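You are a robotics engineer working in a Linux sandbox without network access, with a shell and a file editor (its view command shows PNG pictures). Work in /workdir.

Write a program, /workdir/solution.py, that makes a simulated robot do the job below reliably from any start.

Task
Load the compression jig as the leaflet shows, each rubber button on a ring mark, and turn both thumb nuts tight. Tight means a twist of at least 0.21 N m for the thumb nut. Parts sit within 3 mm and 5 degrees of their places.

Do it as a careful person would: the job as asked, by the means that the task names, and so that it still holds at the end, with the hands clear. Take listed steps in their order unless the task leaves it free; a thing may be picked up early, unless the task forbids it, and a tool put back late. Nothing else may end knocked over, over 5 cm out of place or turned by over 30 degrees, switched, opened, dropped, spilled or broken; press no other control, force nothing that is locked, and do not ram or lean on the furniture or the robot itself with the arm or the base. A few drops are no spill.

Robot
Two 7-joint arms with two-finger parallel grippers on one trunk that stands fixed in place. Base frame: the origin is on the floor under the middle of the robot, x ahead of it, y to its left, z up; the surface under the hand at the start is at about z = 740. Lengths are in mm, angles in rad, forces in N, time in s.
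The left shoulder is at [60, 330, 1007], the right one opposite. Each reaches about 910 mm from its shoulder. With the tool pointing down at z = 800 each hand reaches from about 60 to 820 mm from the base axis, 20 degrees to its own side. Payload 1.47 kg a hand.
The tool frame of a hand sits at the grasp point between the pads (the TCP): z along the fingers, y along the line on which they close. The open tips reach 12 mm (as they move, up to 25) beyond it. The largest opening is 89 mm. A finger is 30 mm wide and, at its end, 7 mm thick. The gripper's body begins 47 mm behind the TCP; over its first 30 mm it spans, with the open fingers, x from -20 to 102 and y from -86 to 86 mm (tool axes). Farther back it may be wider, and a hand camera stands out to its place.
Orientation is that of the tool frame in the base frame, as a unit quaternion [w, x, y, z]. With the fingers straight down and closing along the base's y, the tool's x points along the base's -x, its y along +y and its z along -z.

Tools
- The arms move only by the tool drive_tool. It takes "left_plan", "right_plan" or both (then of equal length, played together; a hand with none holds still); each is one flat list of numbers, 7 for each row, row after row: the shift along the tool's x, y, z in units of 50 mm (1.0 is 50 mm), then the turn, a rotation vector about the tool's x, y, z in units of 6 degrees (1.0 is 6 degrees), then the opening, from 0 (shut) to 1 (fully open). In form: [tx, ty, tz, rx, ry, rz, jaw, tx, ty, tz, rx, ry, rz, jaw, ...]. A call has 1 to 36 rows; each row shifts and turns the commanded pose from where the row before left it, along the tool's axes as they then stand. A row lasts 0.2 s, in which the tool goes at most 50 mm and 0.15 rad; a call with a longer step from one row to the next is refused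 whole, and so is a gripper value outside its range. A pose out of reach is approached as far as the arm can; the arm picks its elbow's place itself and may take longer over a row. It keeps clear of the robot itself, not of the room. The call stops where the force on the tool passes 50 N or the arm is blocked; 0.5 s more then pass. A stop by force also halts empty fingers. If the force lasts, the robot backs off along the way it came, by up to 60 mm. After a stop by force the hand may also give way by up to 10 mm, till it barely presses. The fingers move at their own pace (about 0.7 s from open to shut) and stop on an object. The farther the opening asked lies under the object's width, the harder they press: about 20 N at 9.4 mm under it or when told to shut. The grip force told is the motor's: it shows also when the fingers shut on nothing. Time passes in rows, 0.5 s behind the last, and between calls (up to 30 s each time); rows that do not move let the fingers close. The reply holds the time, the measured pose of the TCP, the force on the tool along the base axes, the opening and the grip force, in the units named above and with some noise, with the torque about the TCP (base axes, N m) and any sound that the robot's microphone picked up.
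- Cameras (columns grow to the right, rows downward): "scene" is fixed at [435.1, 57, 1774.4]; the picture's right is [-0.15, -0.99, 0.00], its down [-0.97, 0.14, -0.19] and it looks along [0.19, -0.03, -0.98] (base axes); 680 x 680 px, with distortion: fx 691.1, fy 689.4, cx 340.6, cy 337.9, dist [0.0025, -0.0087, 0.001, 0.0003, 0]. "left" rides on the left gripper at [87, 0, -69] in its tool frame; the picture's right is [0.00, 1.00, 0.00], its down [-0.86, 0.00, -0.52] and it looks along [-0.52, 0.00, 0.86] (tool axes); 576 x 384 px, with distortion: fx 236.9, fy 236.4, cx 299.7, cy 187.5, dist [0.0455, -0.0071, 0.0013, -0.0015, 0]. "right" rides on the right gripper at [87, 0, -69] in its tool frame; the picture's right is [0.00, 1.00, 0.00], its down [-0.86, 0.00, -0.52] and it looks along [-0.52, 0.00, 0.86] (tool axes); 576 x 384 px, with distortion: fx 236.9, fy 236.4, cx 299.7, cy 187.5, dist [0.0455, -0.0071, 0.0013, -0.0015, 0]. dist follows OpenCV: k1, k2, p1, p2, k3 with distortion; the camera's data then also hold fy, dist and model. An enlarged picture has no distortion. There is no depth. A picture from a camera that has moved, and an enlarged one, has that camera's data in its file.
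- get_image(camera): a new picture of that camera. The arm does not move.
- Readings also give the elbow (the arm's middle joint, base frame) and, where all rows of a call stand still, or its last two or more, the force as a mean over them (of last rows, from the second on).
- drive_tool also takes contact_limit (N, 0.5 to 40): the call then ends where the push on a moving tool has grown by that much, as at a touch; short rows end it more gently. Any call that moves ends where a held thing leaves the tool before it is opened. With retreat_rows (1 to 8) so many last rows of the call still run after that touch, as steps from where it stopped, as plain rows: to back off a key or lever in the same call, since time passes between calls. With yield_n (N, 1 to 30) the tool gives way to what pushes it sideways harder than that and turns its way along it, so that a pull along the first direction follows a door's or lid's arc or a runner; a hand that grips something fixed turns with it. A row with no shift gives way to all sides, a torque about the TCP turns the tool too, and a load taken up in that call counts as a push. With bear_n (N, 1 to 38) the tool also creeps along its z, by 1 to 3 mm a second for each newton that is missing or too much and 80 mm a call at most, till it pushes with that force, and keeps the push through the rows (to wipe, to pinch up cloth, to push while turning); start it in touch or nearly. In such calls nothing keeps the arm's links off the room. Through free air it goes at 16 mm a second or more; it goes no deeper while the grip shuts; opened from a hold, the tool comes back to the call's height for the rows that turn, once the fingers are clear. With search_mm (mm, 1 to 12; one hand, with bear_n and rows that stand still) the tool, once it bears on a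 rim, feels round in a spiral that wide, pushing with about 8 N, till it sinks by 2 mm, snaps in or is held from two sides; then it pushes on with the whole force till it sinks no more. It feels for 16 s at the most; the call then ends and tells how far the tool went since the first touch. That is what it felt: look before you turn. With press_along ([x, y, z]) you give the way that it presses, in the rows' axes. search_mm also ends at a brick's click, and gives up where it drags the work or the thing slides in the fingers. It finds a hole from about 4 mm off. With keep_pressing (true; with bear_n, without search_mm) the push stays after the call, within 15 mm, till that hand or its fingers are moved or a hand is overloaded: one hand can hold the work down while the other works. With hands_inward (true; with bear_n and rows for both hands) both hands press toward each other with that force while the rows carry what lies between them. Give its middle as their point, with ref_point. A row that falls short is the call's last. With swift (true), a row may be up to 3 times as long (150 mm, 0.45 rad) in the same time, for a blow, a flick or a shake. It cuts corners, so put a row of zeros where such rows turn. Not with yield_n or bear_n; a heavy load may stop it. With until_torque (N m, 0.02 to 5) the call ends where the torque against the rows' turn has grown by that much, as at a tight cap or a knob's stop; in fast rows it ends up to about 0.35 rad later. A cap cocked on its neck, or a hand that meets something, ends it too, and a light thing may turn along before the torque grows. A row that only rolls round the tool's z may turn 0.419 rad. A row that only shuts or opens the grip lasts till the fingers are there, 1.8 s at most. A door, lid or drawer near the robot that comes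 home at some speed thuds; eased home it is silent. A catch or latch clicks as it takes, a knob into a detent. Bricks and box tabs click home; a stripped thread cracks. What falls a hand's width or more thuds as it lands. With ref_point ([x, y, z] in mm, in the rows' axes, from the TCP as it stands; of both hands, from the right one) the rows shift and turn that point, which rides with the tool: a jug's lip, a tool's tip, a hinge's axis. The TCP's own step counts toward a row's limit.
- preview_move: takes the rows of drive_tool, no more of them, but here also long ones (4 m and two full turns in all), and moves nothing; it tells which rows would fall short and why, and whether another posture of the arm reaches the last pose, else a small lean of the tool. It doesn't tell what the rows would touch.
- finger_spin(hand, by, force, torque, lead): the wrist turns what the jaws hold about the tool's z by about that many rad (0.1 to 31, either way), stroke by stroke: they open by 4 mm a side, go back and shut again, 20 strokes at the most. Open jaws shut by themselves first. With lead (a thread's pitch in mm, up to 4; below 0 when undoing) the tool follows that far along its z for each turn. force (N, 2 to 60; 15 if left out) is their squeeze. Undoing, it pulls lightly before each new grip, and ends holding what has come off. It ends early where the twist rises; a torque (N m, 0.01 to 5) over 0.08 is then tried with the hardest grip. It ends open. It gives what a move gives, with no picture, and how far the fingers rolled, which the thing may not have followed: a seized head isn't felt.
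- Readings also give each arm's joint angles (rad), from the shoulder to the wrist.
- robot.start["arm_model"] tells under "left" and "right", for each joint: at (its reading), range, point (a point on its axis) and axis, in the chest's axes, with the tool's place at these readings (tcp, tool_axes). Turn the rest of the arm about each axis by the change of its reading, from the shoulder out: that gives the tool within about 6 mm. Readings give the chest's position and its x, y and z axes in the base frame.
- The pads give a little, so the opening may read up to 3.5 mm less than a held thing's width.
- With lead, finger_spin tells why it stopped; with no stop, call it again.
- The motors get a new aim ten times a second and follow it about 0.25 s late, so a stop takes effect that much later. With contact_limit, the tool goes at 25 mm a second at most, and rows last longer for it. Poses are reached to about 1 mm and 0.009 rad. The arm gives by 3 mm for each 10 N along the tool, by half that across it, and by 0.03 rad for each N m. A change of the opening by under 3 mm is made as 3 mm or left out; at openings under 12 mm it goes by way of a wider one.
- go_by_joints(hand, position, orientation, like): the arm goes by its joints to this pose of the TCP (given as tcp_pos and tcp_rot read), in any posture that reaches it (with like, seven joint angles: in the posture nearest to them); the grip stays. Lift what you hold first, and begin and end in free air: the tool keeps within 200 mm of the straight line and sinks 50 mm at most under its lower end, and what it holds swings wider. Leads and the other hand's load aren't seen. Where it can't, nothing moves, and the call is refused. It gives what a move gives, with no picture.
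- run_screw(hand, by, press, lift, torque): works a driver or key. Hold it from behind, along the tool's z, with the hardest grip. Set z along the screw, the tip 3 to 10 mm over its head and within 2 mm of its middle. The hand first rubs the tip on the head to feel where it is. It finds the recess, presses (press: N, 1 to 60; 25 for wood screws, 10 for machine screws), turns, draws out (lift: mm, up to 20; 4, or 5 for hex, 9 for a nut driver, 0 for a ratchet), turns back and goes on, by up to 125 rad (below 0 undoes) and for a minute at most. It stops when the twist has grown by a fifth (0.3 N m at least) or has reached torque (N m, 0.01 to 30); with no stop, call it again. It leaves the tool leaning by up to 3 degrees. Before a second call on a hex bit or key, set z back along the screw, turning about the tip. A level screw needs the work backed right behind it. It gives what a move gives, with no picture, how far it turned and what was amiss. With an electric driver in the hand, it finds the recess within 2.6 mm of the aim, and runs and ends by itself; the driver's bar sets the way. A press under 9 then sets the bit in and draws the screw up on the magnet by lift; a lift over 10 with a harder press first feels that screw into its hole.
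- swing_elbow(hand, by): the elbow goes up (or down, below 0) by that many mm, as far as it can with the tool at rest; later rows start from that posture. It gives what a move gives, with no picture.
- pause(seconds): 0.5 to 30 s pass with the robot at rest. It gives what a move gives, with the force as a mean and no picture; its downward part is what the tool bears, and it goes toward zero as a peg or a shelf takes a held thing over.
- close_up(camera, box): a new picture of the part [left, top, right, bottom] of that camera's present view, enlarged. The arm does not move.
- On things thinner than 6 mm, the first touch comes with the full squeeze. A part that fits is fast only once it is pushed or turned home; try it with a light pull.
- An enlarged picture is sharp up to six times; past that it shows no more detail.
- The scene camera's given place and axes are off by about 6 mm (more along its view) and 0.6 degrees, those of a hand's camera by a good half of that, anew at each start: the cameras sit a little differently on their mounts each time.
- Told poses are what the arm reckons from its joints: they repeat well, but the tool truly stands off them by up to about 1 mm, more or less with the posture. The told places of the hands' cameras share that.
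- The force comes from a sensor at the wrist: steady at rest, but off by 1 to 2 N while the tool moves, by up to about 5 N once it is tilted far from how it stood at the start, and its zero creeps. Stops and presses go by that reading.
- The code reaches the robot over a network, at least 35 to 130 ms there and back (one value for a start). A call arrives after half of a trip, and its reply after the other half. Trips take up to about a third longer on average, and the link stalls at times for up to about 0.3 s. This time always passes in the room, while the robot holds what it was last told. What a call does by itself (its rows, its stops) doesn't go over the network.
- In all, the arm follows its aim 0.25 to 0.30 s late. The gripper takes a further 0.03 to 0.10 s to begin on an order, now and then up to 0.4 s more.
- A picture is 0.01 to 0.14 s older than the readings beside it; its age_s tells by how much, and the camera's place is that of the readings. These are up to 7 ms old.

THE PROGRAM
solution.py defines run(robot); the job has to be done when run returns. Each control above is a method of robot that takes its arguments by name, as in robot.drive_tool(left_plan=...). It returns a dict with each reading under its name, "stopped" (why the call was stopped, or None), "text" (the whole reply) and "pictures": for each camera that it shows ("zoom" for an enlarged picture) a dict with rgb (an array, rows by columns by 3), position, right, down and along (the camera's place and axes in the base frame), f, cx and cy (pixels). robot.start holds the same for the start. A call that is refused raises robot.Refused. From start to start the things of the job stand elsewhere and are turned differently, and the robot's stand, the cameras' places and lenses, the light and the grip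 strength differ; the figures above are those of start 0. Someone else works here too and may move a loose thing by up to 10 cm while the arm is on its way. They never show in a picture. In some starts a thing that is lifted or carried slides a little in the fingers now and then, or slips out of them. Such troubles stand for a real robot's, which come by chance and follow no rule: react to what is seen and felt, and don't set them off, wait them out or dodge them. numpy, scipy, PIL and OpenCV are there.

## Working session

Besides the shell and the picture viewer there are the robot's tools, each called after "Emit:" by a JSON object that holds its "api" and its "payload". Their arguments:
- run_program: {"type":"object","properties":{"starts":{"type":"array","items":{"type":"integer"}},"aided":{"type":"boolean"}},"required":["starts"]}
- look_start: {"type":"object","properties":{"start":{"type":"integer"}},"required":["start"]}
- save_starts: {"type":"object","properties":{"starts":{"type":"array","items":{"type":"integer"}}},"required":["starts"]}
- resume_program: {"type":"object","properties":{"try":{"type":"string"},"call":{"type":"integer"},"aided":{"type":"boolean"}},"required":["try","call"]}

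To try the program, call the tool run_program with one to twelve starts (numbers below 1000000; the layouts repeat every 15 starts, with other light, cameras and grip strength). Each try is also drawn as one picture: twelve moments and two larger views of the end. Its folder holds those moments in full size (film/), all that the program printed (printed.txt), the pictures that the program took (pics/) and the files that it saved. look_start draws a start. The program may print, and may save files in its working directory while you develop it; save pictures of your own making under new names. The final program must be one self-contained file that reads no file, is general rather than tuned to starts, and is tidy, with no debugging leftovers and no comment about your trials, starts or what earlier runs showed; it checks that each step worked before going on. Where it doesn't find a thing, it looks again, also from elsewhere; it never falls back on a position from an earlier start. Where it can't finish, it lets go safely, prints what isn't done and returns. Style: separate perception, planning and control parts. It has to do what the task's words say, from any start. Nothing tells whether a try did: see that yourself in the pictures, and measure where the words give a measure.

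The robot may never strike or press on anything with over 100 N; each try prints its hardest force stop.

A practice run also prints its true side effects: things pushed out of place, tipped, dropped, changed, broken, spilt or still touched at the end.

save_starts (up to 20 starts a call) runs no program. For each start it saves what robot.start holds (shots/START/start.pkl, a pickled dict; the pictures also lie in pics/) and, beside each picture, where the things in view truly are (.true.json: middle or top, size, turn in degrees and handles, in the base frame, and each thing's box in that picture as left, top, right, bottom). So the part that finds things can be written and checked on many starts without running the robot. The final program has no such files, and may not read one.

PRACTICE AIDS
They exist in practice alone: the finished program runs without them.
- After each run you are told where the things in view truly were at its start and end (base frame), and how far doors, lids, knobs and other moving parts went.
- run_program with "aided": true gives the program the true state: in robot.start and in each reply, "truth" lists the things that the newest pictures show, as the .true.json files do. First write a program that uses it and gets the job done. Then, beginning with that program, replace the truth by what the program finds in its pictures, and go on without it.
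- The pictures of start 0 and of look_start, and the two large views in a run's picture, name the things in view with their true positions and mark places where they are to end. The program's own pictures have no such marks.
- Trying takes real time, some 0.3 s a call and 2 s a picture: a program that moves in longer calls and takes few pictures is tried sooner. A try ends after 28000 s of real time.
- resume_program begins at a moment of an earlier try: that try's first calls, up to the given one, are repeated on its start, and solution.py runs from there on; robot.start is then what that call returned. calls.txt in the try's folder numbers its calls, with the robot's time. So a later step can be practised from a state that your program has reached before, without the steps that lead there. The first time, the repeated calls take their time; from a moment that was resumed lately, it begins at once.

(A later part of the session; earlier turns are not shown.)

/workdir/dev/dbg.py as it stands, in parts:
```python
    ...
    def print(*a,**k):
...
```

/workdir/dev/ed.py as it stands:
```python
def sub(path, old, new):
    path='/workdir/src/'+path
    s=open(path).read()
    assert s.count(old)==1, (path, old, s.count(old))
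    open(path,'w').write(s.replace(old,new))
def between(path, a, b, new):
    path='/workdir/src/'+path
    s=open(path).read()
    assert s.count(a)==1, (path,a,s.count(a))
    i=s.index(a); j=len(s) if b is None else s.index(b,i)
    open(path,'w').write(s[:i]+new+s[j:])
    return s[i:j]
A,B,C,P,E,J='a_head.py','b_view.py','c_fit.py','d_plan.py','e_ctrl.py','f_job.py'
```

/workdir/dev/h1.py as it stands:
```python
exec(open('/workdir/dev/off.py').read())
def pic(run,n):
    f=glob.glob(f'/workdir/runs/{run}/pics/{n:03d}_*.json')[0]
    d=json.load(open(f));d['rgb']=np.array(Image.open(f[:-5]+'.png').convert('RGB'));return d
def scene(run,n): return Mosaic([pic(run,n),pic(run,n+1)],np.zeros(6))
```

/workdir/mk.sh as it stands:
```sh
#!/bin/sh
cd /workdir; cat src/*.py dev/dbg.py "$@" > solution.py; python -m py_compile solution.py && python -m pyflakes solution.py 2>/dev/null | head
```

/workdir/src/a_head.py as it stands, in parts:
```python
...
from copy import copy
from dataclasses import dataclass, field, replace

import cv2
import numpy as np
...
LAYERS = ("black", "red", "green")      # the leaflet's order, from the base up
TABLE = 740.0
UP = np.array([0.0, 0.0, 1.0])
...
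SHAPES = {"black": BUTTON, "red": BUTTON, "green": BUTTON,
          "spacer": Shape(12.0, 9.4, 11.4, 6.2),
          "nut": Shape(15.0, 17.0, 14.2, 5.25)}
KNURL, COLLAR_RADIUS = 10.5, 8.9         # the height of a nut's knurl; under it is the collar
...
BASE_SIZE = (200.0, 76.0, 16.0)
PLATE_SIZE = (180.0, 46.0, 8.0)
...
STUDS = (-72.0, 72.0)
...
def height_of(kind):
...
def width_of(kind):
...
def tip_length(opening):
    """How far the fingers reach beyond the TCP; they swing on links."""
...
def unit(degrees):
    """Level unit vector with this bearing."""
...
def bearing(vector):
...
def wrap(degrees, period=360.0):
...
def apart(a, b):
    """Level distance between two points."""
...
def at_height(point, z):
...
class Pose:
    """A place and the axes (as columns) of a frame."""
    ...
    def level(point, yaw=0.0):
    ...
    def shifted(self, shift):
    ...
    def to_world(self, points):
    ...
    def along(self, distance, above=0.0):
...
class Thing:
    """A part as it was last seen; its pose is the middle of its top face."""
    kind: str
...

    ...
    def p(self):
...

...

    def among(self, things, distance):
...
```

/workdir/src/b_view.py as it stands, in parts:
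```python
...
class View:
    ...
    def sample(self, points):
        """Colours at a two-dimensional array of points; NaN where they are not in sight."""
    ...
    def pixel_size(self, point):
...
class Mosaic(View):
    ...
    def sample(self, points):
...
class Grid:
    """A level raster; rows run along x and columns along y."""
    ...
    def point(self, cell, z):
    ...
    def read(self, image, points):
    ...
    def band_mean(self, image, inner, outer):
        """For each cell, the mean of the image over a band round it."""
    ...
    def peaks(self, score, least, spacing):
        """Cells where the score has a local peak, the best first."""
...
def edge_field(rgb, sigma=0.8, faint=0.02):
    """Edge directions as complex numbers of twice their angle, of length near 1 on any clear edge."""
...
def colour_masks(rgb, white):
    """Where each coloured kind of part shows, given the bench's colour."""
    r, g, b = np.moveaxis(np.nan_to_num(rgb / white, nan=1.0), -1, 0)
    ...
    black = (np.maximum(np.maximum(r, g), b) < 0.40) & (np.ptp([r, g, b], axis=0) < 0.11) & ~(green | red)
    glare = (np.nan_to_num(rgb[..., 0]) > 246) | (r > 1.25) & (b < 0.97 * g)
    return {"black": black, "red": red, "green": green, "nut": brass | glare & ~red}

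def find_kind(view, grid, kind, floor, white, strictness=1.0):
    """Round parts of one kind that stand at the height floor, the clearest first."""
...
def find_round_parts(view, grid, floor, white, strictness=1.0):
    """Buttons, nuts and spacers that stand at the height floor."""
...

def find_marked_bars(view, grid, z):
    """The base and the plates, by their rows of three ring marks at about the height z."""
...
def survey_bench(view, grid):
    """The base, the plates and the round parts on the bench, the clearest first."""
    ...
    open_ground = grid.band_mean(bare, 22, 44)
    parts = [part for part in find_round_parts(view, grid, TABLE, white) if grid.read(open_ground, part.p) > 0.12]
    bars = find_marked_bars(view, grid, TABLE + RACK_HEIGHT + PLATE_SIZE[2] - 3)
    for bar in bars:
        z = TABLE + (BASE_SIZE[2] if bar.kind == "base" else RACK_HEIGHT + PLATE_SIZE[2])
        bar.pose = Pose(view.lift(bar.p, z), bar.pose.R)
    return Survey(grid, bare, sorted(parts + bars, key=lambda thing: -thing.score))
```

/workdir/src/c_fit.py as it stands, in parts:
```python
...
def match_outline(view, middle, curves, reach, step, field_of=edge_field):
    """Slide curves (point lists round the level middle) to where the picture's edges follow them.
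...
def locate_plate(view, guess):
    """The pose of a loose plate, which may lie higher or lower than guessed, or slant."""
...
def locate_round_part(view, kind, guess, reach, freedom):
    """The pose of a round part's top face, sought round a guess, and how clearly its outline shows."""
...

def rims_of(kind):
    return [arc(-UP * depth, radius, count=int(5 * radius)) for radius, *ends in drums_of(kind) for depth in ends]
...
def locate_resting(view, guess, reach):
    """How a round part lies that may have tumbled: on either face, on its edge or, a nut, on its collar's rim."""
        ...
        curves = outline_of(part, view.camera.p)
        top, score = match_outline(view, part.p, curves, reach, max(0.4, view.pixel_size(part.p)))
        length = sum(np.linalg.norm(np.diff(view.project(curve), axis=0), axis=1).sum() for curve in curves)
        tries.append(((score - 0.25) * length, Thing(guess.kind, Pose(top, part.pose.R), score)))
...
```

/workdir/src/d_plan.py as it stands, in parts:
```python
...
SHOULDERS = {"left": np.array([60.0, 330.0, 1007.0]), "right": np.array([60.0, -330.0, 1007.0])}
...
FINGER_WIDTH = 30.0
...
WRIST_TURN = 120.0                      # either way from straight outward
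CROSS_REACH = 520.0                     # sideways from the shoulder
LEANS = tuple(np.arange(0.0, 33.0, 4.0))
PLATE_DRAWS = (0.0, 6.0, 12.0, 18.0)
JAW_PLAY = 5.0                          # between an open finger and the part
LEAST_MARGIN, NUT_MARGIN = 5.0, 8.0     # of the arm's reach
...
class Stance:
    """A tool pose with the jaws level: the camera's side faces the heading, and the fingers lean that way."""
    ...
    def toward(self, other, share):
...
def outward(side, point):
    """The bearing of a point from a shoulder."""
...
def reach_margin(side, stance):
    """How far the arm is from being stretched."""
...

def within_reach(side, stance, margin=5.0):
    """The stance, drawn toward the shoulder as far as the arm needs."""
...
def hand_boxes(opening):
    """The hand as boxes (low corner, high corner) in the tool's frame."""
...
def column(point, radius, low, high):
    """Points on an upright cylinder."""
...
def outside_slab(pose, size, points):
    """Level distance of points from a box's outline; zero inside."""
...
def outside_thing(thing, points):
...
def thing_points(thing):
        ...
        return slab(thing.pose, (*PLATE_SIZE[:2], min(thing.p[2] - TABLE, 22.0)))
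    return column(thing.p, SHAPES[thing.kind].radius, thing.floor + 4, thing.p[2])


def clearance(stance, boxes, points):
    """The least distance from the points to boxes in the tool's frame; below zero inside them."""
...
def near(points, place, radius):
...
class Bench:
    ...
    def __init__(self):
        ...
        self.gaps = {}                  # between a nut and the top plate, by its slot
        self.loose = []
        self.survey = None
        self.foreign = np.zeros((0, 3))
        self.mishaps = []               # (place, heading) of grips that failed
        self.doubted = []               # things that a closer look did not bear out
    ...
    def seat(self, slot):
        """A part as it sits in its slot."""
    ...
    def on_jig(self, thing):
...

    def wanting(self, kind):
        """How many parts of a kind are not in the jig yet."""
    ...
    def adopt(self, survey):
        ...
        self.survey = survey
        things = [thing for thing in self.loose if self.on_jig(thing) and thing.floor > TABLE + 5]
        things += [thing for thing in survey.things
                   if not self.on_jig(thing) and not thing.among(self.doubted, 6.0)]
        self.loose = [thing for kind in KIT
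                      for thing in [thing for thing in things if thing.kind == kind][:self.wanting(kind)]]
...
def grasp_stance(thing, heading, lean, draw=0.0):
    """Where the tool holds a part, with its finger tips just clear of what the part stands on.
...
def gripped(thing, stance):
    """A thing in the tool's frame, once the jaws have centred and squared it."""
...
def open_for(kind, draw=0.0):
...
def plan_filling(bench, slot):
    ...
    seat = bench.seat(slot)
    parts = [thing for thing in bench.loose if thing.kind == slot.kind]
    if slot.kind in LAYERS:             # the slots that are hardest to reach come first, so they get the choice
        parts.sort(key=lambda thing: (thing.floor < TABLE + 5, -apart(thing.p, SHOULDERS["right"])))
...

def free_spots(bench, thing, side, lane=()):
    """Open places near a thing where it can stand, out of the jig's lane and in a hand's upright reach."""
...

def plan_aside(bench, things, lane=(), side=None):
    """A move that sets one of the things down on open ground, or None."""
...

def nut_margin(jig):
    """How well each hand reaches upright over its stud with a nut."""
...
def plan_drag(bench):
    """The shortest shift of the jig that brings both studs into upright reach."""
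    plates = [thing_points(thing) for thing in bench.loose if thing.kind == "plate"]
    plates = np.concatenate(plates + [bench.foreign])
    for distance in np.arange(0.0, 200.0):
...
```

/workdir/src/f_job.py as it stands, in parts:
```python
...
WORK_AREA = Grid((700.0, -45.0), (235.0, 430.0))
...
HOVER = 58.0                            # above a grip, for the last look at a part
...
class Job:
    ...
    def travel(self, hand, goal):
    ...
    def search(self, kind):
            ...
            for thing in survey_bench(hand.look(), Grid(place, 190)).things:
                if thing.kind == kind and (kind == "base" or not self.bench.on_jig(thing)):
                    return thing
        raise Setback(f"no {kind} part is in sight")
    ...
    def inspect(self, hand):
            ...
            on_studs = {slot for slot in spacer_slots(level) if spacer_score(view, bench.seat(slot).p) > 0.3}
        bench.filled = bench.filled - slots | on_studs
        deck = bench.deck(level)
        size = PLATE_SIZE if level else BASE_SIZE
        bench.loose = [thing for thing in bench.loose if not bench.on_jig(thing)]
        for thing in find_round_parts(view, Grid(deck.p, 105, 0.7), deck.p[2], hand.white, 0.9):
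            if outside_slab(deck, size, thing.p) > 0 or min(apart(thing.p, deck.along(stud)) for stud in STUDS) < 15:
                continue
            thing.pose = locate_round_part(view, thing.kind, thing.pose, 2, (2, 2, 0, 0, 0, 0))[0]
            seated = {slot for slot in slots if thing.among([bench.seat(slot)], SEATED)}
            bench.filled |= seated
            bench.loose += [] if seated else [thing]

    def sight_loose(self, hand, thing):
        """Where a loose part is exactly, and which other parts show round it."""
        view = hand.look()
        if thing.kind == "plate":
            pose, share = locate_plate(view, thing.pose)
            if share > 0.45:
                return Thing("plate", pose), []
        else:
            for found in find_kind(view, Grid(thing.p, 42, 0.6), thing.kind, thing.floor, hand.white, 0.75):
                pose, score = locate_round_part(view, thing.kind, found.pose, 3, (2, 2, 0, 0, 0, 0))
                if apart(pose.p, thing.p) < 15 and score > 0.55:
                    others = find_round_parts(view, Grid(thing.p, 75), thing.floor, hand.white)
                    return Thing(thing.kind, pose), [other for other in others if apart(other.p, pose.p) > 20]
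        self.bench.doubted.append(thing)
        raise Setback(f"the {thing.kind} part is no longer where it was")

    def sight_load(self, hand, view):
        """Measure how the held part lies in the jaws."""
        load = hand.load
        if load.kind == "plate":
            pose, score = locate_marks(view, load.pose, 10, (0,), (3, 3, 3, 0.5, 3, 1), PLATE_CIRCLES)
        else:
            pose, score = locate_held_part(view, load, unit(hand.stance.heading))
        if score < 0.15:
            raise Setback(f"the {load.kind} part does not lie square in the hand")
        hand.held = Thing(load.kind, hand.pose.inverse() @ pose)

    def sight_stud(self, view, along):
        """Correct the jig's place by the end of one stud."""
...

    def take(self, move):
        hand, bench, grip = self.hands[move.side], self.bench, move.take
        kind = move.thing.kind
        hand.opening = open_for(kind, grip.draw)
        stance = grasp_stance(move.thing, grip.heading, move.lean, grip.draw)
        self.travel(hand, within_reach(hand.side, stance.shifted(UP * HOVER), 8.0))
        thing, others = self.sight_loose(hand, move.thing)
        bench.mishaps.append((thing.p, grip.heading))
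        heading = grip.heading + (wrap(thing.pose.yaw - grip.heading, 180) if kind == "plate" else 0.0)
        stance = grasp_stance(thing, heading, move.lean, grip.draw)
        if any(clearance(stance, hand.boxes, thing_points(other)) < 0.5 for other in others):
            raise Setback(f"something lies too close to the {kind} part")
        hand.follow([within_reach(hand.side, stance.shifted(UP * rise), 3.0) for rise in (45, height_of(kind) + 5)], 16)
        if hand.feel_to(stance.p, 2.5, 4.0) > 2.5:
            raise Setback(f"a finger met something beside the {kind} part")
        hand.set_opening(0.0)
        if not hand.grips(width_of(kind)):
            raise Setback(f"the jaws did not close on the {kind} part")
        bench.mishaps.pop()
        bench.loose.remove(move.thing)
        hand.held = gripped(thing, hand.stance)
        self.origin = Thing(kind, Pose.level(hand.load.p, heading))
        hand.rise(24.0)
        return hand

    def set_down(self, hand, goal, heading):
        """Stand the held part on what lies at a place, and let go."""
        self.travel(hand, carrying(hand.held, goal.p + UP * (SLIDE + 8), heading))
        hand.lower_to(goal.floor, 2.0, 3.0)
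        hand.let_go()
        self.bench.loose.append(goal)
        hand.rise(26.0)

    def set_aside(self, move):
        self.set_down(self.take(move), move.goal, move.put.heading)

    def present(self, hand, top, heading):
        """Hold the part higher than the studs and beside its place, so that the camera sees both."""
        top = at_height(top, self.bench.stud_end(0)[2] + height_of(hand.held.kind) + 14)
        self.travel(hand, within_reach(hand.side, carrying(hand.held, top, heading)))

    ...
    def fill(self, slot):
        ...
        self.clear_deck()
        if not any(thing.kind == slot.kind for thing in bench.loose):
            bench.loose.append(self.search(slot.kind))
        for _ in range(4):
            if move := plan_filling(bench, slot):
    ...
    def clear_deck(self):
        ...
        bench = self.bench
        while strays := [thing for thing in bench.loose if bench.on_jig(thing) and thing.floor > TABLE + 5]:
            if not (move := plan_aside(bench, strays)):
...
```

View /workdir/pics/a.png

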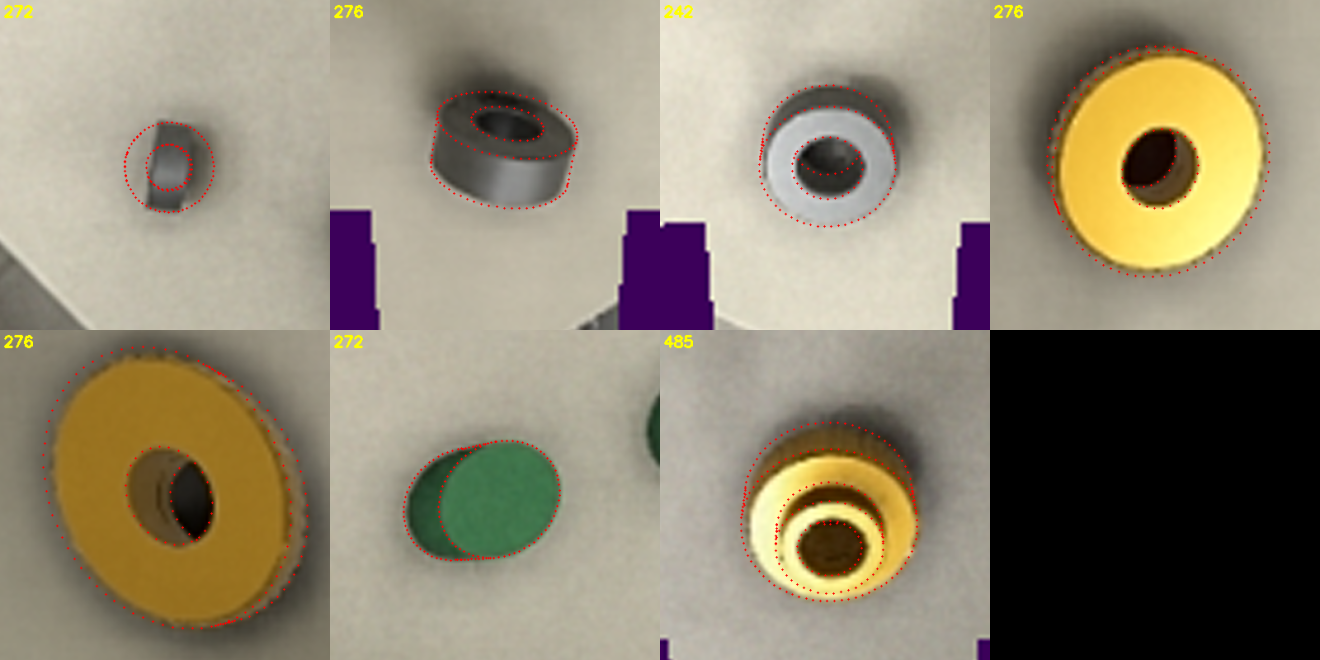

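```bash
cd /workdir; cat > /tmp/p3.py <<'EOF'
exec(open('/workdir/dev/ed.py').read())
# --- perception
sub(A,'''    """A part as it was last seen; its pose is the middle of its top face."""''','''    """A part as it was last seen; its pose is the middle of its top face. A mere hint of one has no score."""''')
sub(B,'''    glare = (np''','''    steel = (r + g + b > 0.5) & (r + g + b < 2.0) & (np.ptp([r, g, b], axis=0) < 0.16) & ~(green | red | brass)
    glare = (np''')
sub(B,'''"nut": brass | glare & ~red}''','''"nut": brass | glare & ~red, "spacer": steel}''')
sub(B,'''    """Where each coloured kind of part shows, given the bench's colour."""''','''    """Where the colour of each kind of round part shows, given the bench's colour."""''')
sub(B,'''def find_marked_bars(''','''def find_hints(view, grid, floor, white, known):
    """Small patches in the colours of the round parts, which may be parts that have tumbled."""
    hints = []
    for kind, mask in colour_masks(view.sample(grid.points(floor + 14)), white).items():
        score = grid.band_mean(mask, 0, 8) - grid.band_mean(mask, 20, 26)
        hints += [(score[cell], Thing(kind, Pose(grid.point(cell, floor + height_of(kind))), 0.0))
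                  for cell in grid.peaks(score, 0.4, 18)]
    return [hint for _, hint in sorted(hints, key=lambda entry: -entry[0])
            if all(apart(hint.p, place) > 17 for place in known)]


def find_marked_bars(''')
sub(B,'''    parts = [part for part in find_round_parts(view, grid, TABLE, white) if grid.read(open_ground, part.p) > 0.12]
''','''    parts = [part for part in find_round_parts(view, grid, TABLE, white) if grid.read(open_ground, part.p) > 0.12]
    hints = find_hints(view, grid, TABLE, white, [part.p for part in parts])
    parts += sorted((hint for hint in hints if grid.read(open_ground, hint.p) > 0.25),
                    key=lambda hint: -grid.read(open_ground, hint.p))
''')
sub(C,'''        top, score = match_outline(view, part.p, curves, reach, max(0.4, view.pixel_size(part.p)))
''','''        top, score = match_outline(view, part.p, curves, reach, 0.45, lambda rgb: edge_field(rgb, 0.9, 0.03))
''')
# --- planning
sub(P,'''    return column(thing.p, SHAPES[thing.kind].radius, thing.floor + 4, thing.p[2])
''','''    top = thing.p[2] if thing.score else thing.floor + width_of(thing.kind)
    return column(thing.p, SHAPES[thing.kind].radius, thing.floor + 4, top)
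''')
sub(P,'''        self.loose = []
        self.survey = None
''','''        self.loose = []
        self.hints = []                 # of parts on the jig's top layer
        self.survey = None
''')
sub(P,'''    def wanting(self, kind):''','''    def strays(self):
        """The loose parts that lie on top of the jig."""
        return [thing for thing in self.loose if self.on_jig(thing) and thing.floor > TABLE + 5]

    def wanting(self, kind):''')
sub(P,'''        things = [thing for thing in self.loose if self.on_jig(thing) and thing.floor > TABLE + 5]
        things += [thing for thing in survey.things
                   if not self.on_jig(thing) and not thing.among(self.doubted, 6.0)]
''','''        things = self.hints + [thing for thing in survey.things if not self.on_jig(thing)]
        things = [thing for thing in things if not thing.among(self.doubted, 6.0)]
        things = [thing for thing in self.strays() if thing.score] + sorted(things, key=lambda thing: -thing.score)
''')
between(P,'def free_spots(','def plan_aside(','''def free_spots(bench, thing, side, lane=(), count=2):
    """Open places near a thing where it can stand, out of the jig's lane and in a hand's upright reach."""
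    survey = bench.survey
    ground = survey.grid.points(TABLE)
    parts = [other for other in bench.loose + [thing] if other.kind != "plate"]
    bare = survey.bare | (np.min([outside_thing(part, ground) for part in parts], axis=0) < 10)
    open_ground = ndimage.distance_transform_edt(np.pad(bare, 1))[1:-1, 1:-1] * survey.grid.step
    spots, room = ground[::8, ::8].reshape(-1, 3), open_ground[::8, ::8].ravel() - 4
    for other in bench.loose:
        room = np.minimum(room, outside_thing(other, spots)) if other is not thing else room
    for pose in (bench.jig, *lane):
        room = np.minimum(room, outside_slab(pose, BASE_SIZE, spots) - 8)
    span = np.linalg.norm((spots - SHOULDERS[side])[:, :2], axis=1)
    way = np.linalg.norm((spots - thing.p)[:, :2], axis=1)
    fit = (room > 26) & (span < 690) & (span > 430) & (way > 25)
    chosen = []
    for spot in spots[fit][np.argsort(0.06 * way[fit] - np.minimum(room[fit], 44))]:
        if len(chosen) < count and all(apart(spot, other.p) > 50 for other in chosen):
            chosen.append(Thing(thing.kind, Pose(spot + UP * height_of(thing.kind))))
    return chosen


''')
sub(P,'''def nut_margin(jig):''','''def pad_stance(point, heading, lean, across, back):
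    """The stance that has a point on the pads, so far toward the camera's side and so far back from their tips."""
    axes = Stance(point, heading, lean).pose.R
    return Stance(point - axes @ [across, 0.0, tip_length(width_of("nut")) - back], heading, lean)


def plan_topple(bench, thing, part):
    """A hand and its stroke, with shut jaws, to tip over a part that stands on its edge; a nut toward its collar."""
    middle = part.p - part.pose.R[:, 2] * height_of(part.kind) / 2
    top = part.pose.to_world(np.concatenate(rims_of(part.kind)))[:, 2].max()
    points, boxes, survey = near(bench.points(without=thing), middle, 220), hand_boxes(0.0), bench.survey
    strokes = []
    for side, about, lean in product(SHOULDERS, (0, 180), LEANS[::2]):
        way = bearing(-part.pose.R[:, 2]) + about
        ground = survey.grid.read(survey.bare, middle + np.arange(24.0, 60.0)[:, None] * unit(way)).mean()
        for heading in (outward(side, middle) + wrap(way + aside - outward(side, middle)) for aside in (-90, 90)):
            start, end = (pad_stance(at_height(middle, top - 7) + distance * unit(way), heading, lean, -0.4 * lean, 0)
                          for distance in (-25.0, 8.0))
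            stroke = [start.shifted(UP * 30), start, start.toward(end, 0.5), end, end.shifted(UP * 30)]
            if can_reach(side, stroke):
                room = min(clearance(stance, boxes, points) for stance in stroke)
                merit = min(room, 4) + 4 * ground + 2.5 * (part.kind == "nut" and not about) - 0.04 * lean
                strokes += [(merit - 0.004 * abs(heading - outward(side, middle)), side, stroke)] * (room > 0.5)
    return max(strokes, key=lambda entry: entry[0], default=(None,) * 3)[1:]


def quarter_turns(nut, heading):
    """Two sweeps, each from a grip to a release, that together turn over a nut that lies collar up."""
    first, last = FLIP_LEANS
    heights = (KNURL / 2, SHAPES["nut"].radius, height_of("nut") - KNURL / 2)   # of the knurl's middle
    sweeps = []
    for start, end in zip(heights, heights[1:]):
        across = (start - 1.5 - 4.4 * np.cos(np.radians(first))) / np.sin(np.radians(first)) - FINGER_WIDTH / 2
        steps = [(start, first)] + [(27.0, lean) for lean in np.linspace(first, last, 8)] + [(end, last)]
        sweeps.append([pad_stance(at_height(nut.p, nut.floor + z), heading, lean, across, 4.4) for z, lean in steps])
    return sweeps


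def plan_flip(bench, nut, side):
    """An open place where a hand has the room to turn over a nut, and the heading for it."""
    boxes, points, flips = hand_boxes(open_for("nut")), bench.points(), []
    for rank, spot in enumerate(free_spots(bench, nut, side, count=8)):
        for aside in range(-60, 61, 20):
            sweep = quarter_turns(spot, outward(side, spot.p) + aside)[0]
            if can_reach(side, sweep, 20.0):
                room = min(clearance(stance, boxes, points) for stance in sweep)
                flips += [(min(room, 15) - 0.5 * rank - 0.02 * abs(aside), spot, sweep[0].heading)] * (room > 3)
    return max(flips, key=lambda entry: entry[0], default=(None,) * 3)[1:]


def nut_margin(jig):''')
sub(P,'''def within_reach(side''','''def can_reach(side, stances, margin=LEAST_MARGIN):
    return all(reach_margin(side, stance) > margin and abs(stance.p[1] - SHOULDERS[side][1]) < CROSS_REACH
               and abs(stance.heading - outward(side, stance.p)) < WRIST_TURN for stance in stances)


def within_reach(side''')
sub(P,'''PLATE_DRAWS =''','''FLIP_LEANS = (64.0, -19.0)               # between these, the hand and its camera stay clear of the bench
PLATE_DRAWS =''')
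sub(A,'''from dataclasses import dataclass, field, replace
''','''from dataclasses import dataclass, field, replace
from itertools import product
''')
# --- job
sub(J,'''                if thing.kind == kind and (kind == "base" or not self.bench.on_jig(thing)):
                    return thing''','''                credible = thing.score or not thing.among(self.bench.doubted, 12.0)
                if thing.kind == kind and credible and (kind == "base" or not self.bench.on_jig(thing)):
                    return thing''')
between(J,'''        bench.filled = bench.filled - slots | on_studs''','    def sight_load','''        bench.filled = bench.filled - slots | on_studs
        self.sort_deck(hand, view, slots)

    def sort_deck(self, hand, view, slots):
        """Tell the parts on the top layer that sit in their slots from those that lie astray."""
        bench = self.bench
        deck, size = bench.deck(bench.level), PLATE_SIZE if bench.level else BASE_SIZE
        grid = Grid(deck.p, 105, 0.7)

        def on_deck(thing):
            clear_of_studs = min(apart(thing.p, deck.along(stud)) for stud in STUDS) > 15
            return clear_of_studs and outside_slab(deck, size, thing.p) == 0

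        parts = list(filter(on_deck, find_round_parts(view, grid, deck.p[2], hand.white, 0.9)))
        bench.hints = list(filter(on_deck, find_hints(view, grid, deck.p[2], hand.white, [part.p for part in parts])))
        bench.loose = [thing for thing in bench.loose if not bench.on_jig(thing)]
        for part in parts:
            part.pose = locate_round_part(view, part.kind, part.pose, 2, (2, 2, 0, 0, 0, 0))[0]
            seated = {slot for slot in slots if part.among([bench.seat(slot)], SEATED)}
            bench.filled |= seated
            bench.loose += [] if seated else [part]

    def sight_loose(self, hand, thing):
        """Where a loose part is exactly and how it lies, and which other parts show round it."""
        view = hand.look()
        if thing.kind == "plate":
            pose, share = locate_plate(view, thing.pose)
            if share > 0.45:
                return Thing("plate", pose), []
        else:
            found, others = locate_upright(view, thing, hand.white)
            if not found or found.score < 0.7 or thing.kind == "nut":
                closer = hand.look(column(thing.p, 36, thing.floor, thing.floor + 30))
                part = locate_resting(closer, found or thing, 16)
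                found = part if part.score > 0.45 and (part.pose.tilt > 20 or not found) else found
            if found:
                return found, others
        self.bench.doubted.append(thing)
        raise Setback(f"the {thing.kind} part is no longer where it was")

''')
sub(C,'''def rims_of(kind):''','''def locate_upright(view, guess, white):
    """A round part that stands flat near a guess, or None, and the other parts round it."""
    others = [other for other in find_round_parts(view, Grid(guess.p, 75), guess.floor, white)
              if apart(other.p, guess.p) > 20]
    for found in find_kind(view, Grid(guess.p, 42, 0.6), guess.kind, guess.floor, white, 0.75):
        pose, score = locate_round_part(view, guess.kind, found.pose, 3, (2, 2, 0, 0, 0, 0))
        if apart(pose.p, guess.p) < 15 and score > 0.55:
            return Thing(guess.kind, pose, score), others
    return None, others


def rims_of(kind):''')
between(J,'    def take(self, move):','    def set_down(','''    def take(self, move):
        """Look closely at the part of a move and pick it up; one that has tumbled is set right instead."""
        hand, kind = self.hands[move.side], move.thing.kind
        hand.opening = open_for(kind, move.take.draw)
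        stance = grasp_stance(move.thing, move.take.heading, move.lean, move.take.draw)
        self.travel(hand, within_reach(hand.side, stance.shifted(UP * HOVER), 8.0))
        thing, others = self.sight_loose(hand, move.thing)
        if thing.pose.tilt > 160:
            self.grip(move, Thing(kind, Pose(at_height(thing.p, move.thing.p[2]))), others)
            self.flip(hand)
            raise Setback("the nut lay collar up and has been turned over")
        if thing.pose.tilt > 30:
            self.topple(move.thing, thing)
            raise Setback(f"the {kind} part stood on its edge and has been tipped over")
        self.grip(move, thing, others)
        return hand

    def grip(self, move, thing, others):
        hand, bench, kind = self.hands[move.side], self.bench, thing.kind
        heading = move.take.heading
        bench.mishaps.append((thing.p, heading))
        heading += wrap(thing.pose.yaw - heading, 180) if kind == "plate" else 0.0
        stance = grasp_stance(thing, heading, move.lean, move.take.draw)
        if any(clearance(stance, hand.boxes, thing_points(other)) < 0.5 for other in others):
            raise Setback(f"something lies too close to the {kind} part")
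        hand.follow([within_reach(hand.side, stance.shifted(UP * rise), 3.0) for rise in (45, height_of(kind) + 5)], 16)
        if hand.feel_to(stance.p, 2.5, 4.0) > 2.5:
            raise Setback(f"a finger met something beside the {kind} part")
        hand.set_opening(0.0)
        if not hand.grips(width_of(kind)):
            raise Setback(f"the jaws did not close on the {kind} part")
        bench.mishaps.pop()
        bench.loose.remove(move.thing)
        hand.held = gripped(thing, hand.stance)
        self.origin = Thing(kind, Pose.level(hand.load.p, heading))
        hand.rise(24.0)

    def topple(self, thing, part):
        """Tip a part that stands on its edge over onto its face."""
        side, stroke = plan_topple(self.bench, thing, part)
        if not side:
            raise Setback(f"the {part.kind} part stands on its edge where no finger can tip it over")
        hand = self.hands[side]
        hand.opening = 0.0
        self.travel(hand, stroke[0])
        if hand.feel_to(stroke[1].p, 4.0, 4.0) < 3.0:
            hand.feel_to(stroke[3].p, 3.0, 6.0)
        hand.rise(30.0)

    def flip(self, hand):
        """Take the held nut, which is collar up, to an open place and turn it over there, a quarter turn at a time."""
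        spot, heading = plan_flip(self.bench, hand.load, hand.side)
        if not spot:
            raise Setback("there is no room to turn the nut over")
        self.set_down(hand, spot, heading)
        for sweep in quarter_turns(spot, heading):
            hand.follow(sweep[-2:0:-1], 10.0)
            hand.feel_to(sweep[0].p, 2.5, 3.0)
            hand.set_opening(0.0)
            hand.follow(sweep[1:-1], 8.0)
            hand.feel_to(sweep[-1].p, 1.5, 3.0)
            hand.set_opening(open_for("nut"))
        hand.rise(30.0)

''')
sub(J,'''        if not any(thing.kind == slot.kind for thing in bench.loose):
            bench.loose.append(self.search(slot.kind))
''','''        if not bench.lying(slot.kind):
            self.survey()
        if not bench.lying(slot.kind):
            bench.loose.append(self.search(slot.kind))
''')
sub(J,'''        while strays := [thing for thing in bench.loose if bench.on_jig(thing) and thing.floor > TABLE + 5]:''','''        while strays := bench.strays():''')
sub(P,'''    def strays(self):''','''    def lying(self, kind):
        return [thing for thing in self.loose if thing.kind == kind]

    def strays(self):''')
sub(P,'''    parts = [thing for thing in bench.loose if thing.kind == slot.kind]
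    if slot.kind in LAYERS:''','''    parts = bench.lying(slot.kind)
    if slot.kind in LAYERS:''')
sub(P,'''    parts = [thing for thing in bench.loose if thing.kind == slot.kind]
    others =''','''    parts = bench.lying(slot.kind)
    others =''')
sub(P,'''    plates = [thing_points(thing) for thing in bench.loose if thing.kind == "plate"]
    plates = np.concatenate(plates + [bench.foreign])''','''    plates = np.concatenate([thing_points(plate) for plate in bench.lying("plate")] + [bench.foreign])''')
EOF
python /tmp/p3.py && ./mk.sh; cat > /tmp/a.py <<'EOF'
exec(open('/workdir/dev/h1.py').read())
import os
for run in sorted(glob.glob('/workdir/runs/025*')):
    run=os.path.basename(run)
    ns=sorted(int(os.path.basename(f)[:3]) for f in glob.glob(f'/workdir/runs/{run}/pics/*_zoom.png'))
    pairs=[n for n in ns if n+1 in ns and pic(run,n)['position'][2]>1500 and pic(run,n+1)['position'][2]>1500]
    for n in pairs[:1]+pairs[3:5]:
        s=survey_bench(scene(run,n),WORK_AREA)
        print(run,n,sum(t.score>0 for t in s.things),' '.join('%s(%d,%d)'%(t.kind[:3],*t.p[:2]) for t in s.things if not t.score))
EOF
python /tmp/a.py
```

```text
025_start4005 4 23 spa(466,320) spa(465,263) spa(465,174) spa(465,221) spa(465,106) spa(465,-234) spa(465,-127) spa(465,-295) spa(465,-334) spa(465,-108) red(935,-433) spa(465,-146) spa(465,-51) spa(465,17) spa(465,62) spa(465,-89) spa(608,-436) spa(465,-28) spa(465,-70) bla(846,385) spa(863,385) spa(689,385) spa(816,385) spa(719,385) spa(738,385) spa(757,385) spa(776,385) spa(795,385) spa(676,-426) spa(465,-370) spa(646,380) spa(465,-165) red(923,-311) spa(465,-203) spa(601,379) spa(465,-184) spa(910,-330) spa(911,-381) spa(532,193) spa(760,-423) spa(721,-423) red(923,-385) spa(543,315) spa(582,-438) red(921,-351) spa(540,293)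 red(567,-437) spa(757,272) spa(882,-146) bla(558,178) bla(719,164) spa(877,-107) spa(866,-23) spa(873,-74) spa(862,16) bla(571,323) bla(731,308) bla(638,173) bla(651,315)
025_start4011 4 23 spa(465,47) spa(465,23) spa(465,4) spa(465,-53) spa(465,-34) spa(465,-15) spa(465,-72) spa(465,-99) spa(465,-150) spa(466,-193) spa(465,-232) spa(465,-251) spa(465,-270) spa(465,-289) spa(465,-345) spa(465,-403) red(922,-317) spa(934,-300) spa(589,301) nut(584,287) spa(594,145) spa(571,180) spa(792,300) spa(912,-368) red(556,-448) red(923,-356) nut(573,193) spa(465,-444) spa(675,136) spa(913,-419) spa(935,-254) spa(833,362) spa(549,362) spa(516,362) spa(754,125) spa(618,310) spa(465,357) bla(822,366) spa(764,303) red(927,-436) spa(701,24) spa(701,-62) spa(872,-212) spa(701,-23) spa(701,-89) spa(871,-166) spa(870,-81) spa(794,251) spa(871,-126) spa(870,-51) spa(789,227)
025_start4011 106 21 spa(465,52) spa(465,-82) spa(465,-63) spa(465,-44) spa(465,-25) spa(465,-6) spa(465,13) spa(465,-106) spa(465,-149) spa(465,-190) spa(465,-221) spa(465,-240) spa(465,-259) spa(465,-278) spa(465,-344) spa(465,-377) spa(932,-300) red(922,-318) spa(588,301) spa(596,146) nut(585,287) spa(675,136) spa(793,300) spa(911,-342) spa(571,179) spa(913,-408) spa(583,277) red(556,-448) red(923,-356) nut(573,193) spa(465,-444) spa(699,-36) spa(834,362) spa(519,362) spa(754,126) bla(616,311) bla(821,365) spa(764,303) red(927,-436) spa(715,305) spa(702,-102) spa(465,361) spa(872,-209) spa(870,-99) spa(871,-183) spa(871,-134) spa(870,-47) spa(789,228) bla(695,300)
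025_start4011 124 21 spa(465,48) spa(465,-49) spa(465,-30) spa(465,-11) spa(465,8) spa(465,-68) spa(465,-87) spa(465,-106) spa(465,-154) spa(465,-190) spa(465,-226) spa(465,-245) spa(465,-283) spa(465,-264) spa(465,-341) spa(465,-372) red(922,-318) spa(589,302) spa(596,146) nut(584,287) spa(675,136) spa(793,300) spa(911,-344) spa(571,179) spa(913,-395) spa(583,277) red(556,-448) red(923,-359) nut(573,192) spa(465,-444) spa(699,-36) spa(834,362) spa(754,126) bla(616,311) spa(929,-252) spa(510,361) bla(822,364) spa(764,303) red(927,-436) spa(466,360) spa(872,-212) spa(870,-100) spa(871,-138) spa(870,-47) bla(678,157) spa(791,240) spa(719,297)
025_start4022 4 22 red(935,-319) red(935,-425) spa(920,-331) spa(934,-296) red(935,-389) spa(920,-395) spa(561,-433) spa(535,-127) bla(587,112) spa(682,-435) spa(550,317) nut(545,303) spa(791,-436) spa(465,-463) spa(465,-432) spa(588,-104) spa(465,-399) spa(535,188) bla(465,-307) bla(465,-285) spa(465,-334) spa(465,-363) spa(465,-255) spa(736,-436) spa(599,-445) nut(530,206) spa(465,-153) spa(465,-184) spa(465,-118) spa(465,-80) spa(465,-61) spa(465,-42) spa(465,-99) spa(465,-23) spa(465,35) spa(465,63) spa(465,98) spa(465,136) spa(465,155) spa(465,174) spa(465,193) spa(585,336) spa(465,117) spa(465,271) spa(465,305) spa(627,308) bla(560,168) spa(465,329) nut(538,239) spa(563,167) spa(643,155) bla(642,157) spa(714,77) spa(765,93) spa(713,41) spa(708,296) spa(636,379) spa(655,379) spa(674,379) bla(582,309) spa(556,377) bla(662,297) spa(887,-182) spa(596,379) bla(720,385) spa(724,385) spa(613,174) nut(620,292) spa(766,383) bla(765,385) spa(869,380) spa(465,348) spa(782,-112) spa(714,-91) spa(714,-52) bla(720,142) spa(935,-222) spa(882,-112) spa(881,-88) spa(878,-54) spa(885,-148) spa(724,143) spa(624,274) spa(877,-23)
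025_start4022 94 20 red(934,-319) spa(935,-296) spa(921,-410) spa(920,-340) red(935,-386) spa(920,-379) spa(560,-433) spa(536,-127) spa(686,-436) spa(550,318) nut(545,303) spa(794,-146) spa(761,-436) spa(534,188) spa(465,-435) spa(465,-404) spa(591,-101) spa(602,-444) spa(739,-436) bla(465,-301) spa(465,-377) spa(465,-334) spa(465,-254) spa(465,-222) nut(531,205) spa(465,-56) spa(465,-37) spa(465,-170) spa(465,-151) spa(465,-94) spa(465,-75) spa(465,-132) spa(465,-113) spa(715,89) spa(777,94) spa(465,104) spa(465,123) spa(465,142) spa(465,67) spa(465,161) spa(465,180) spa(664,324) spa(713,22) spa(582,337) spa(465,253) spa(715,-22) spa(465,291) spa(465,310) bla(563,165) nut(541,253) bla(650,327) spa(465,329) spa(563,167) spa(885,-181) spa(627,308) spa(644,379) spa(663,379) spa(612,379) bla(582,309) spa(711,379) spa(742,65) spa(585,380) spa(873,375) spa(749,385) bla(763,385) spa(465,348) spa(796,384) spa(935,-223) spa(882,-114) bla(723,141) spa(878,-53) spa(880,-76) spa(724,142) spa(877,-24)
025_start4022 146 18 red(935,-386) spa(921,-404) spa(919,-349) spa(589,-101) spa(561,-432) spa(537,-127) red(935,-319) spa(685,-436) spa(935,-296) spa(549,318) nut(545,303) spa(664,324) spa(794,-436) spa(610,-445) spa(465,-455) spa(590,-443) spa(534,189) spa(748,-437) spa(465,-415) spa(465,-361) bla(465,-301) spa(465,-380) spa(465,-334) spa(465,-255) spa(465,-214) spa(465,-183) nut(530,205) spa(465,-164) spa(465,-145) spa(465,-126) spa(465,-107) spa(465,-88) spa(465,-69) spa(465,-50) spa(465,-31) spa(465,-12) spa(465,35) spa(465,68) spa(465,142) spa(465,161) spa(465,104) spa(465,180) spa(465,123) spa(583,337) spa(465,237) bla(562,165) spa(465,272) spa(465,291) spa(465,310) spa(626,308) spa(563,166) nut(540,251) spa(465,329) spa(680,105) spa(709,296) spa(612,379) spa(644,379) spa(663,379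) spa(700,379) bla(582,309) spa(886,-181) bla(662,297) bla(735,385) spa(584,379) spa(873,376) spa(749,385) nut(621,292) spa(676,43) bla(765,385) spa(465,348) spa(795,384) spa(878,-54) spa(883,-116) spa(880,-76) spa(710,-95) spa(736,110) spa(644,155) spa(624,274)
025_start4023 4 24 spa(632,-449) spa(715,-439) spa(831,-475) spa(574,-441) spa(573,311) spa(606,-448) spa(786,-439) spa(754,-439) spa(556,193) spa(780,87) red(581,-453) spa(926,365) bla(878,365) bla(853,365) spa(488,-246) spa(551,364) spa(487,59) spa(744,-122) spa(486,312) spa(488,-370) spa(740,150) spa(862,84) spa(856,35)
025_start4024 4 23 red(935,-345) red(570,-475) spa(626,-473) spa(595,-471) spa(562,262) spa(607,113) spa(688,124) nut(561,246) spa(465,250) spa(738,-132) spa(465,211) spa(465,169) spa(465,132) spa(465,113) spa(465,75) spa(465,94) spa(465,56) spa(465,297) spa(562,237) spa(576,139) spa(465,37) spa(465,18) spa(781,150) spa(465,-1) spa(465,-53) spa(465,-90) spa(465,-110) spa(465,-129) nut(573,153) spa(465,-172) spa(465,-148) spa(465,-217) spa(465,-240) spa(767,-133) spa(465,-259) spa(867,339) spa(465,-325) bla(851,340) spa(476,-406) spa(520,338) spa(877,-257) spa(759,306) spa(864,-140) spa(871,-211) spa(861,-93) spa(775,213) spa(733,306) spa(769,256)
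025_start4024 95 21 red(935,-343) red(570,-475) spa(622,-471) spa(595,-471) spa(561,262) spa(728,-132) spa(608,114) spa(688,124) nut(561,246) spa(465,211) spa(465,96) spa(465,115) spa(465,169) spa(465,134) spa(465,77) spa(465,58) spa(465,297) spa(576,139) spa(465,39) spa(465,20) spa(562,236) spa(465,-96) spa(465,-77) spa(465,-115) spa(465,-134) nut(573,153) spa(465,-153) spa(465,-172) spa(465,-191) spa(465,-210) spa(867,339) spa(783,155) spa(465,-229) bla(851,341) spa(476,-406) spa(520,338) spa(877,-257) spa(871,-211) spa(868,-174) spa(759,306) spa(864,-130) spa(861,-93) spa(771,252) spa(776,214) spa(731,306)
025_start4024 445 5 red(935,-338) red(570,-475) spa(626,-471) spa(595,-471) spa(583,143) nut(580,154) nut(567,246) spa(465,211) spa(465,169) spa(465,112) spa(465,131) spa(465,93) spa(465,297) spa(465,74) spa(465,55) nut(773,180) spa(465,36) spa(465,6) spa(465,-90) spa(465,-71) spa(465,-52) nut(761,273) spa(465,-109) spa(465,-128) spa(765,167) spa(465,-147) spa(465,-166) spa(465,-185) spa(644,338) spa(465,-204) spa(465,-223) spa(628,148) spa(725,162) bla(851,340) spa(867,340) spa(666,155) spa(763,34) spa(476,-406) spa(520,338) spa(717,-113) nut(572,207) spa(766,-45) nut(676,164) nut(742,173) spa(765,-18) nut(652,161) spa(877,-257) nut(576,184) spa(871,-211) spa(863,-128) spa(868,-178) spa(861,-93) nut(628,257) nut(670,262) nut(703,266) spa(690,-36) nut(766,233) spa(688,39) spa(689,6) spa(747,60) spa(717,75)
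025_start4029 4 22 red(935,-412) red(935,-329) spa(920,-394) spa(920,-364) spa(465,-272) spa(465,-367) spa(465,-348) spa(465,-291) spa(465,-310) spa(465,-253) spa(465,-329) spa(814,-475) spa(465,-51) spa(465,-98) spa(465,34) spa(465,53) spa(465,72) spa(465,91) spa(465,110) spa(465,130) spa(465,182) spa(616,-453) spa(561,107) spa(465,-138) spa(530,136) spa(465,-403) spa(709,-444) spa(767,-444) spa(746,-444) spa(883,360) spa(716,361) nut(523,245) spa(524,235) bla(630,276) spa(935,-300) bla(871,363) spa(743,247) spa(721,114) spa(713,281) spa(857,-246) bla(558,126) spa(854,-206) spa(850,-127) spa(852,-167) spa(848,-80) bla(638,131)
025_start4029 394 2 red(935,-334) spa(920,-398) spa(920,-367) spa(465,-368) spa(465,-337) spa(465,-291) spa(465,-247) spa(465,-222) spa(465,-187) spa(465,-164) spa(465,-145) spa(465,-126) spa(465,-88) nut(537,151) nut(531,245) spa(465,-107) spa(465,-69) spa(813,-474) spa(465,-50) spa(465,70) spa(465,32) spa(465,89) spa(465,51) spa(465,108) spa(617,-453) spa(465,199) nut(734,161) nut(729,255) spa(467,-403) spa(466,331) spa(766,-77) spa(734,-106) spa(710,-444) spa(767,-444) spa(765,48) spa(884,360) spa(702,-101) spa(935,-301) spa(766,26) spa(702,85) bla(871,364) spa(767,-6) spa(545,238) nut(652,153) spa(857,-246) nut(705,156) nut(535,188) nut(567,150) nut(639,253) nut(678,255) nut(585,250) spa(850,-131) spa(854,-199) spa(852,-165) nut(732,200) spa(849,-80) nut(731,222) spa(716,246)
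025_start4031 4 21 red(935,-342) spa(595,-316) spa(935,-436) spa(687,-376) spa(795,-286) spa(578,-239) spa(595,-144) spa(745,-190) spa(688,-130) spa(543,85) spa(695,-220) bla(539,90) spa(861,343) bla(855,343) spa(782,-128) spa(600,342) bla(647,343) spa(642,342) bla(613,343) bla(465,288) spa(817,-473) spa(477,71) spa(477,9) spa(478,-23) spa(465,-134) spa(478,-57) spa(478,-91) spa(935,-180) spa(621,86) spa(718,275) spa(541,266) bla(620,90) spa(622,266) spa(477,105) nut(732,230) spa(783,73) spa(477,165) spa(692,276) nut(731,131) spa(726,-127) spa(513,119) spa(728,207) spa(727,155) nut(512,129) spa(790,-23) spa(918,-137) spa(902,-72) spa(882,6) spa(912,-110) nut(512,230) spa(569,247) spa(475,-372) spa(735,-471) bla(735,-473)
025_start4031 108 19 red(935,-341) spa(935,-434) spa(594,-316) spa(688,-375) spa(795,-286) spa(579,-239) spa(745,-190) spa(784,121) spa(599,-142) spa(544,-172) spa(544,86) spa(696,-219) spa(789,-124) bla(547,90) spa(718,274) bla(856,343) spa(862,343) bla(465,283) spa(643,342) bla(647,343) bla(613,343) spa(727,-127) spa(692,275) spa(817,-473) spa(477,18) spa(478,-24) spa(465,-134) spa(541,267) spa(478,-57) spa(935,-181) spa(478,-91) bla(540,265) spa(634,87) nut(732,230) bla(626,90) spa(784,73) spa(699,85) nut(732,130) spa(513,116) nut(513,228) spa(727,209) spa(790,-22) spa(727,155) spa(918,-136) bla(712,89) spa(882,6) nut(513,129) spa(911,-106) spa(902,-69) spa(624,268) spa(480,-374) spa(513,214) spa(735,-471) bla(735,-473)
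025_start4031 464 2 red(935,-340) spa(935,-263) spa(935,-434) spa(546,-172) spa(643,-121) spa(703,-135) spa(524,116) spa(643,342) spa(604,342) spa(863,343) bla(856,343) nut(521,127) bla(647,343) bla(613,343) spa(583,115) spa(611,115) spa(641,115) bla(465,282) spa(817,-473) spa(478,-24) spa(935,-181) spa(478,-68) spa(478,-92) spa(478,-129) nut(574,127) nut(550,128) nut(638,127) spa(753,21) nut(717,229) nut(519,227) spa(734,-59) spa(671,115) spa(742,95) spa(882,6) spa(902,-70) spa(913,-113) nut(521,185) bla(736,99) spa(480,-374) spa(735,-471)
025_start4034 4 22 red(934,-328) red(569,-460) spa(621,-461) spa(547,254) nut(545,238) spa(667,112) spa(557,130) spa(747,300) spa(547,228) nut(555,142) spa(752,123) spa(845,352) spa(592,104) bla(829,353) spa(597,-463) spa(718,297) spa(933,-176) spa(465,-89) spa(465,-135) spa(465,295) spa(465,96) spa(465,-313) spa(466,-209) spa(465,-154) spa(465,-375) spa(737,-124) spa(465,-29) spa(465,75) spa(465,-265) spa(465,151) spa(466,218) bla(465,49) spa(465,20) spa(465,-421) spa(716,-91) spa(767,155) bla(708,-475) spa(858,-151) spa(654,280) spa(853,-62) spa(855,-99) spa(852,-36) spa(773,-124) spa(758,252) spa(850,4) spa(758,202)
025_start4034 294 10 spa(535,-98) red(934,-327) spa(928,-359) red(569,-459) spa(547,254) spa(589,103) nut(545,238) spa(758,154) spa(557,129) spa(547,228) nut(756,166) nut(749,259) nut(555,142) spa(845,351) bla(829,353) spa(709,148) spa(702,87) spa(575,272) spa(597,-462) spa(931,-177) spa(465,-126) spa(465,-85) spa(465,270) spa(465,311) spa(466,-181) spa(465,-215) spa(465,75) spa(465,149) spa(466,-272) spa(465,-375) bla(465,48) spa(465,20) spa(465,205) spa(465,-421) spa(747,82) nut(721,159) spa(731,-100) nut(682,155) spa(764,-32) spa(858,-151) bla(709,-475) spa(852,-36) spa(850,11) spa(855,-98) nut(710,257) spa(854,-66)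 spa(693,0) spa(693,-66) nut(670,252) spa(694,53) nut(751,218) nut(620,247) spa(618,136)
025_start4034 325 8 spa(535,-98) red(934,-327) spa(928,-361) red(569,-459) spa(620,-462) spa(547,254) spa(587,103) nut(545,238) spa(755,154) spa(557,130) nut(756,165) spa(547,229) nut(749,259) nut(556,143) spa(845,351) spa(757,-91) bla(829,353) spa(707,148) spa(666,144) spa(575,271) spa(703,87) spa(597,-463) spa(930,-177) spa(465,-85) bla(465,44) spa(465,-126) spa(714,-103) spa(465,269) spa(465,77) spa(465,246) spa(465,21) spa(465,-147) spa(465,-182) spa(465,191) spa(466,-217) spa(465,150) spa(466,-271) spa(465,-421) nut(723,159) nut(687,155) spa(747,81) spa(645,141) spa(858,-151) spa(853,-66) bla(709,-475) spa(855,-100) spa(850,11) spa(693,-65) spa(693,0) nut(688,254) nut(657,251) spa(694,50) nut(751,218) nut(620,247) spa(619,136)
```

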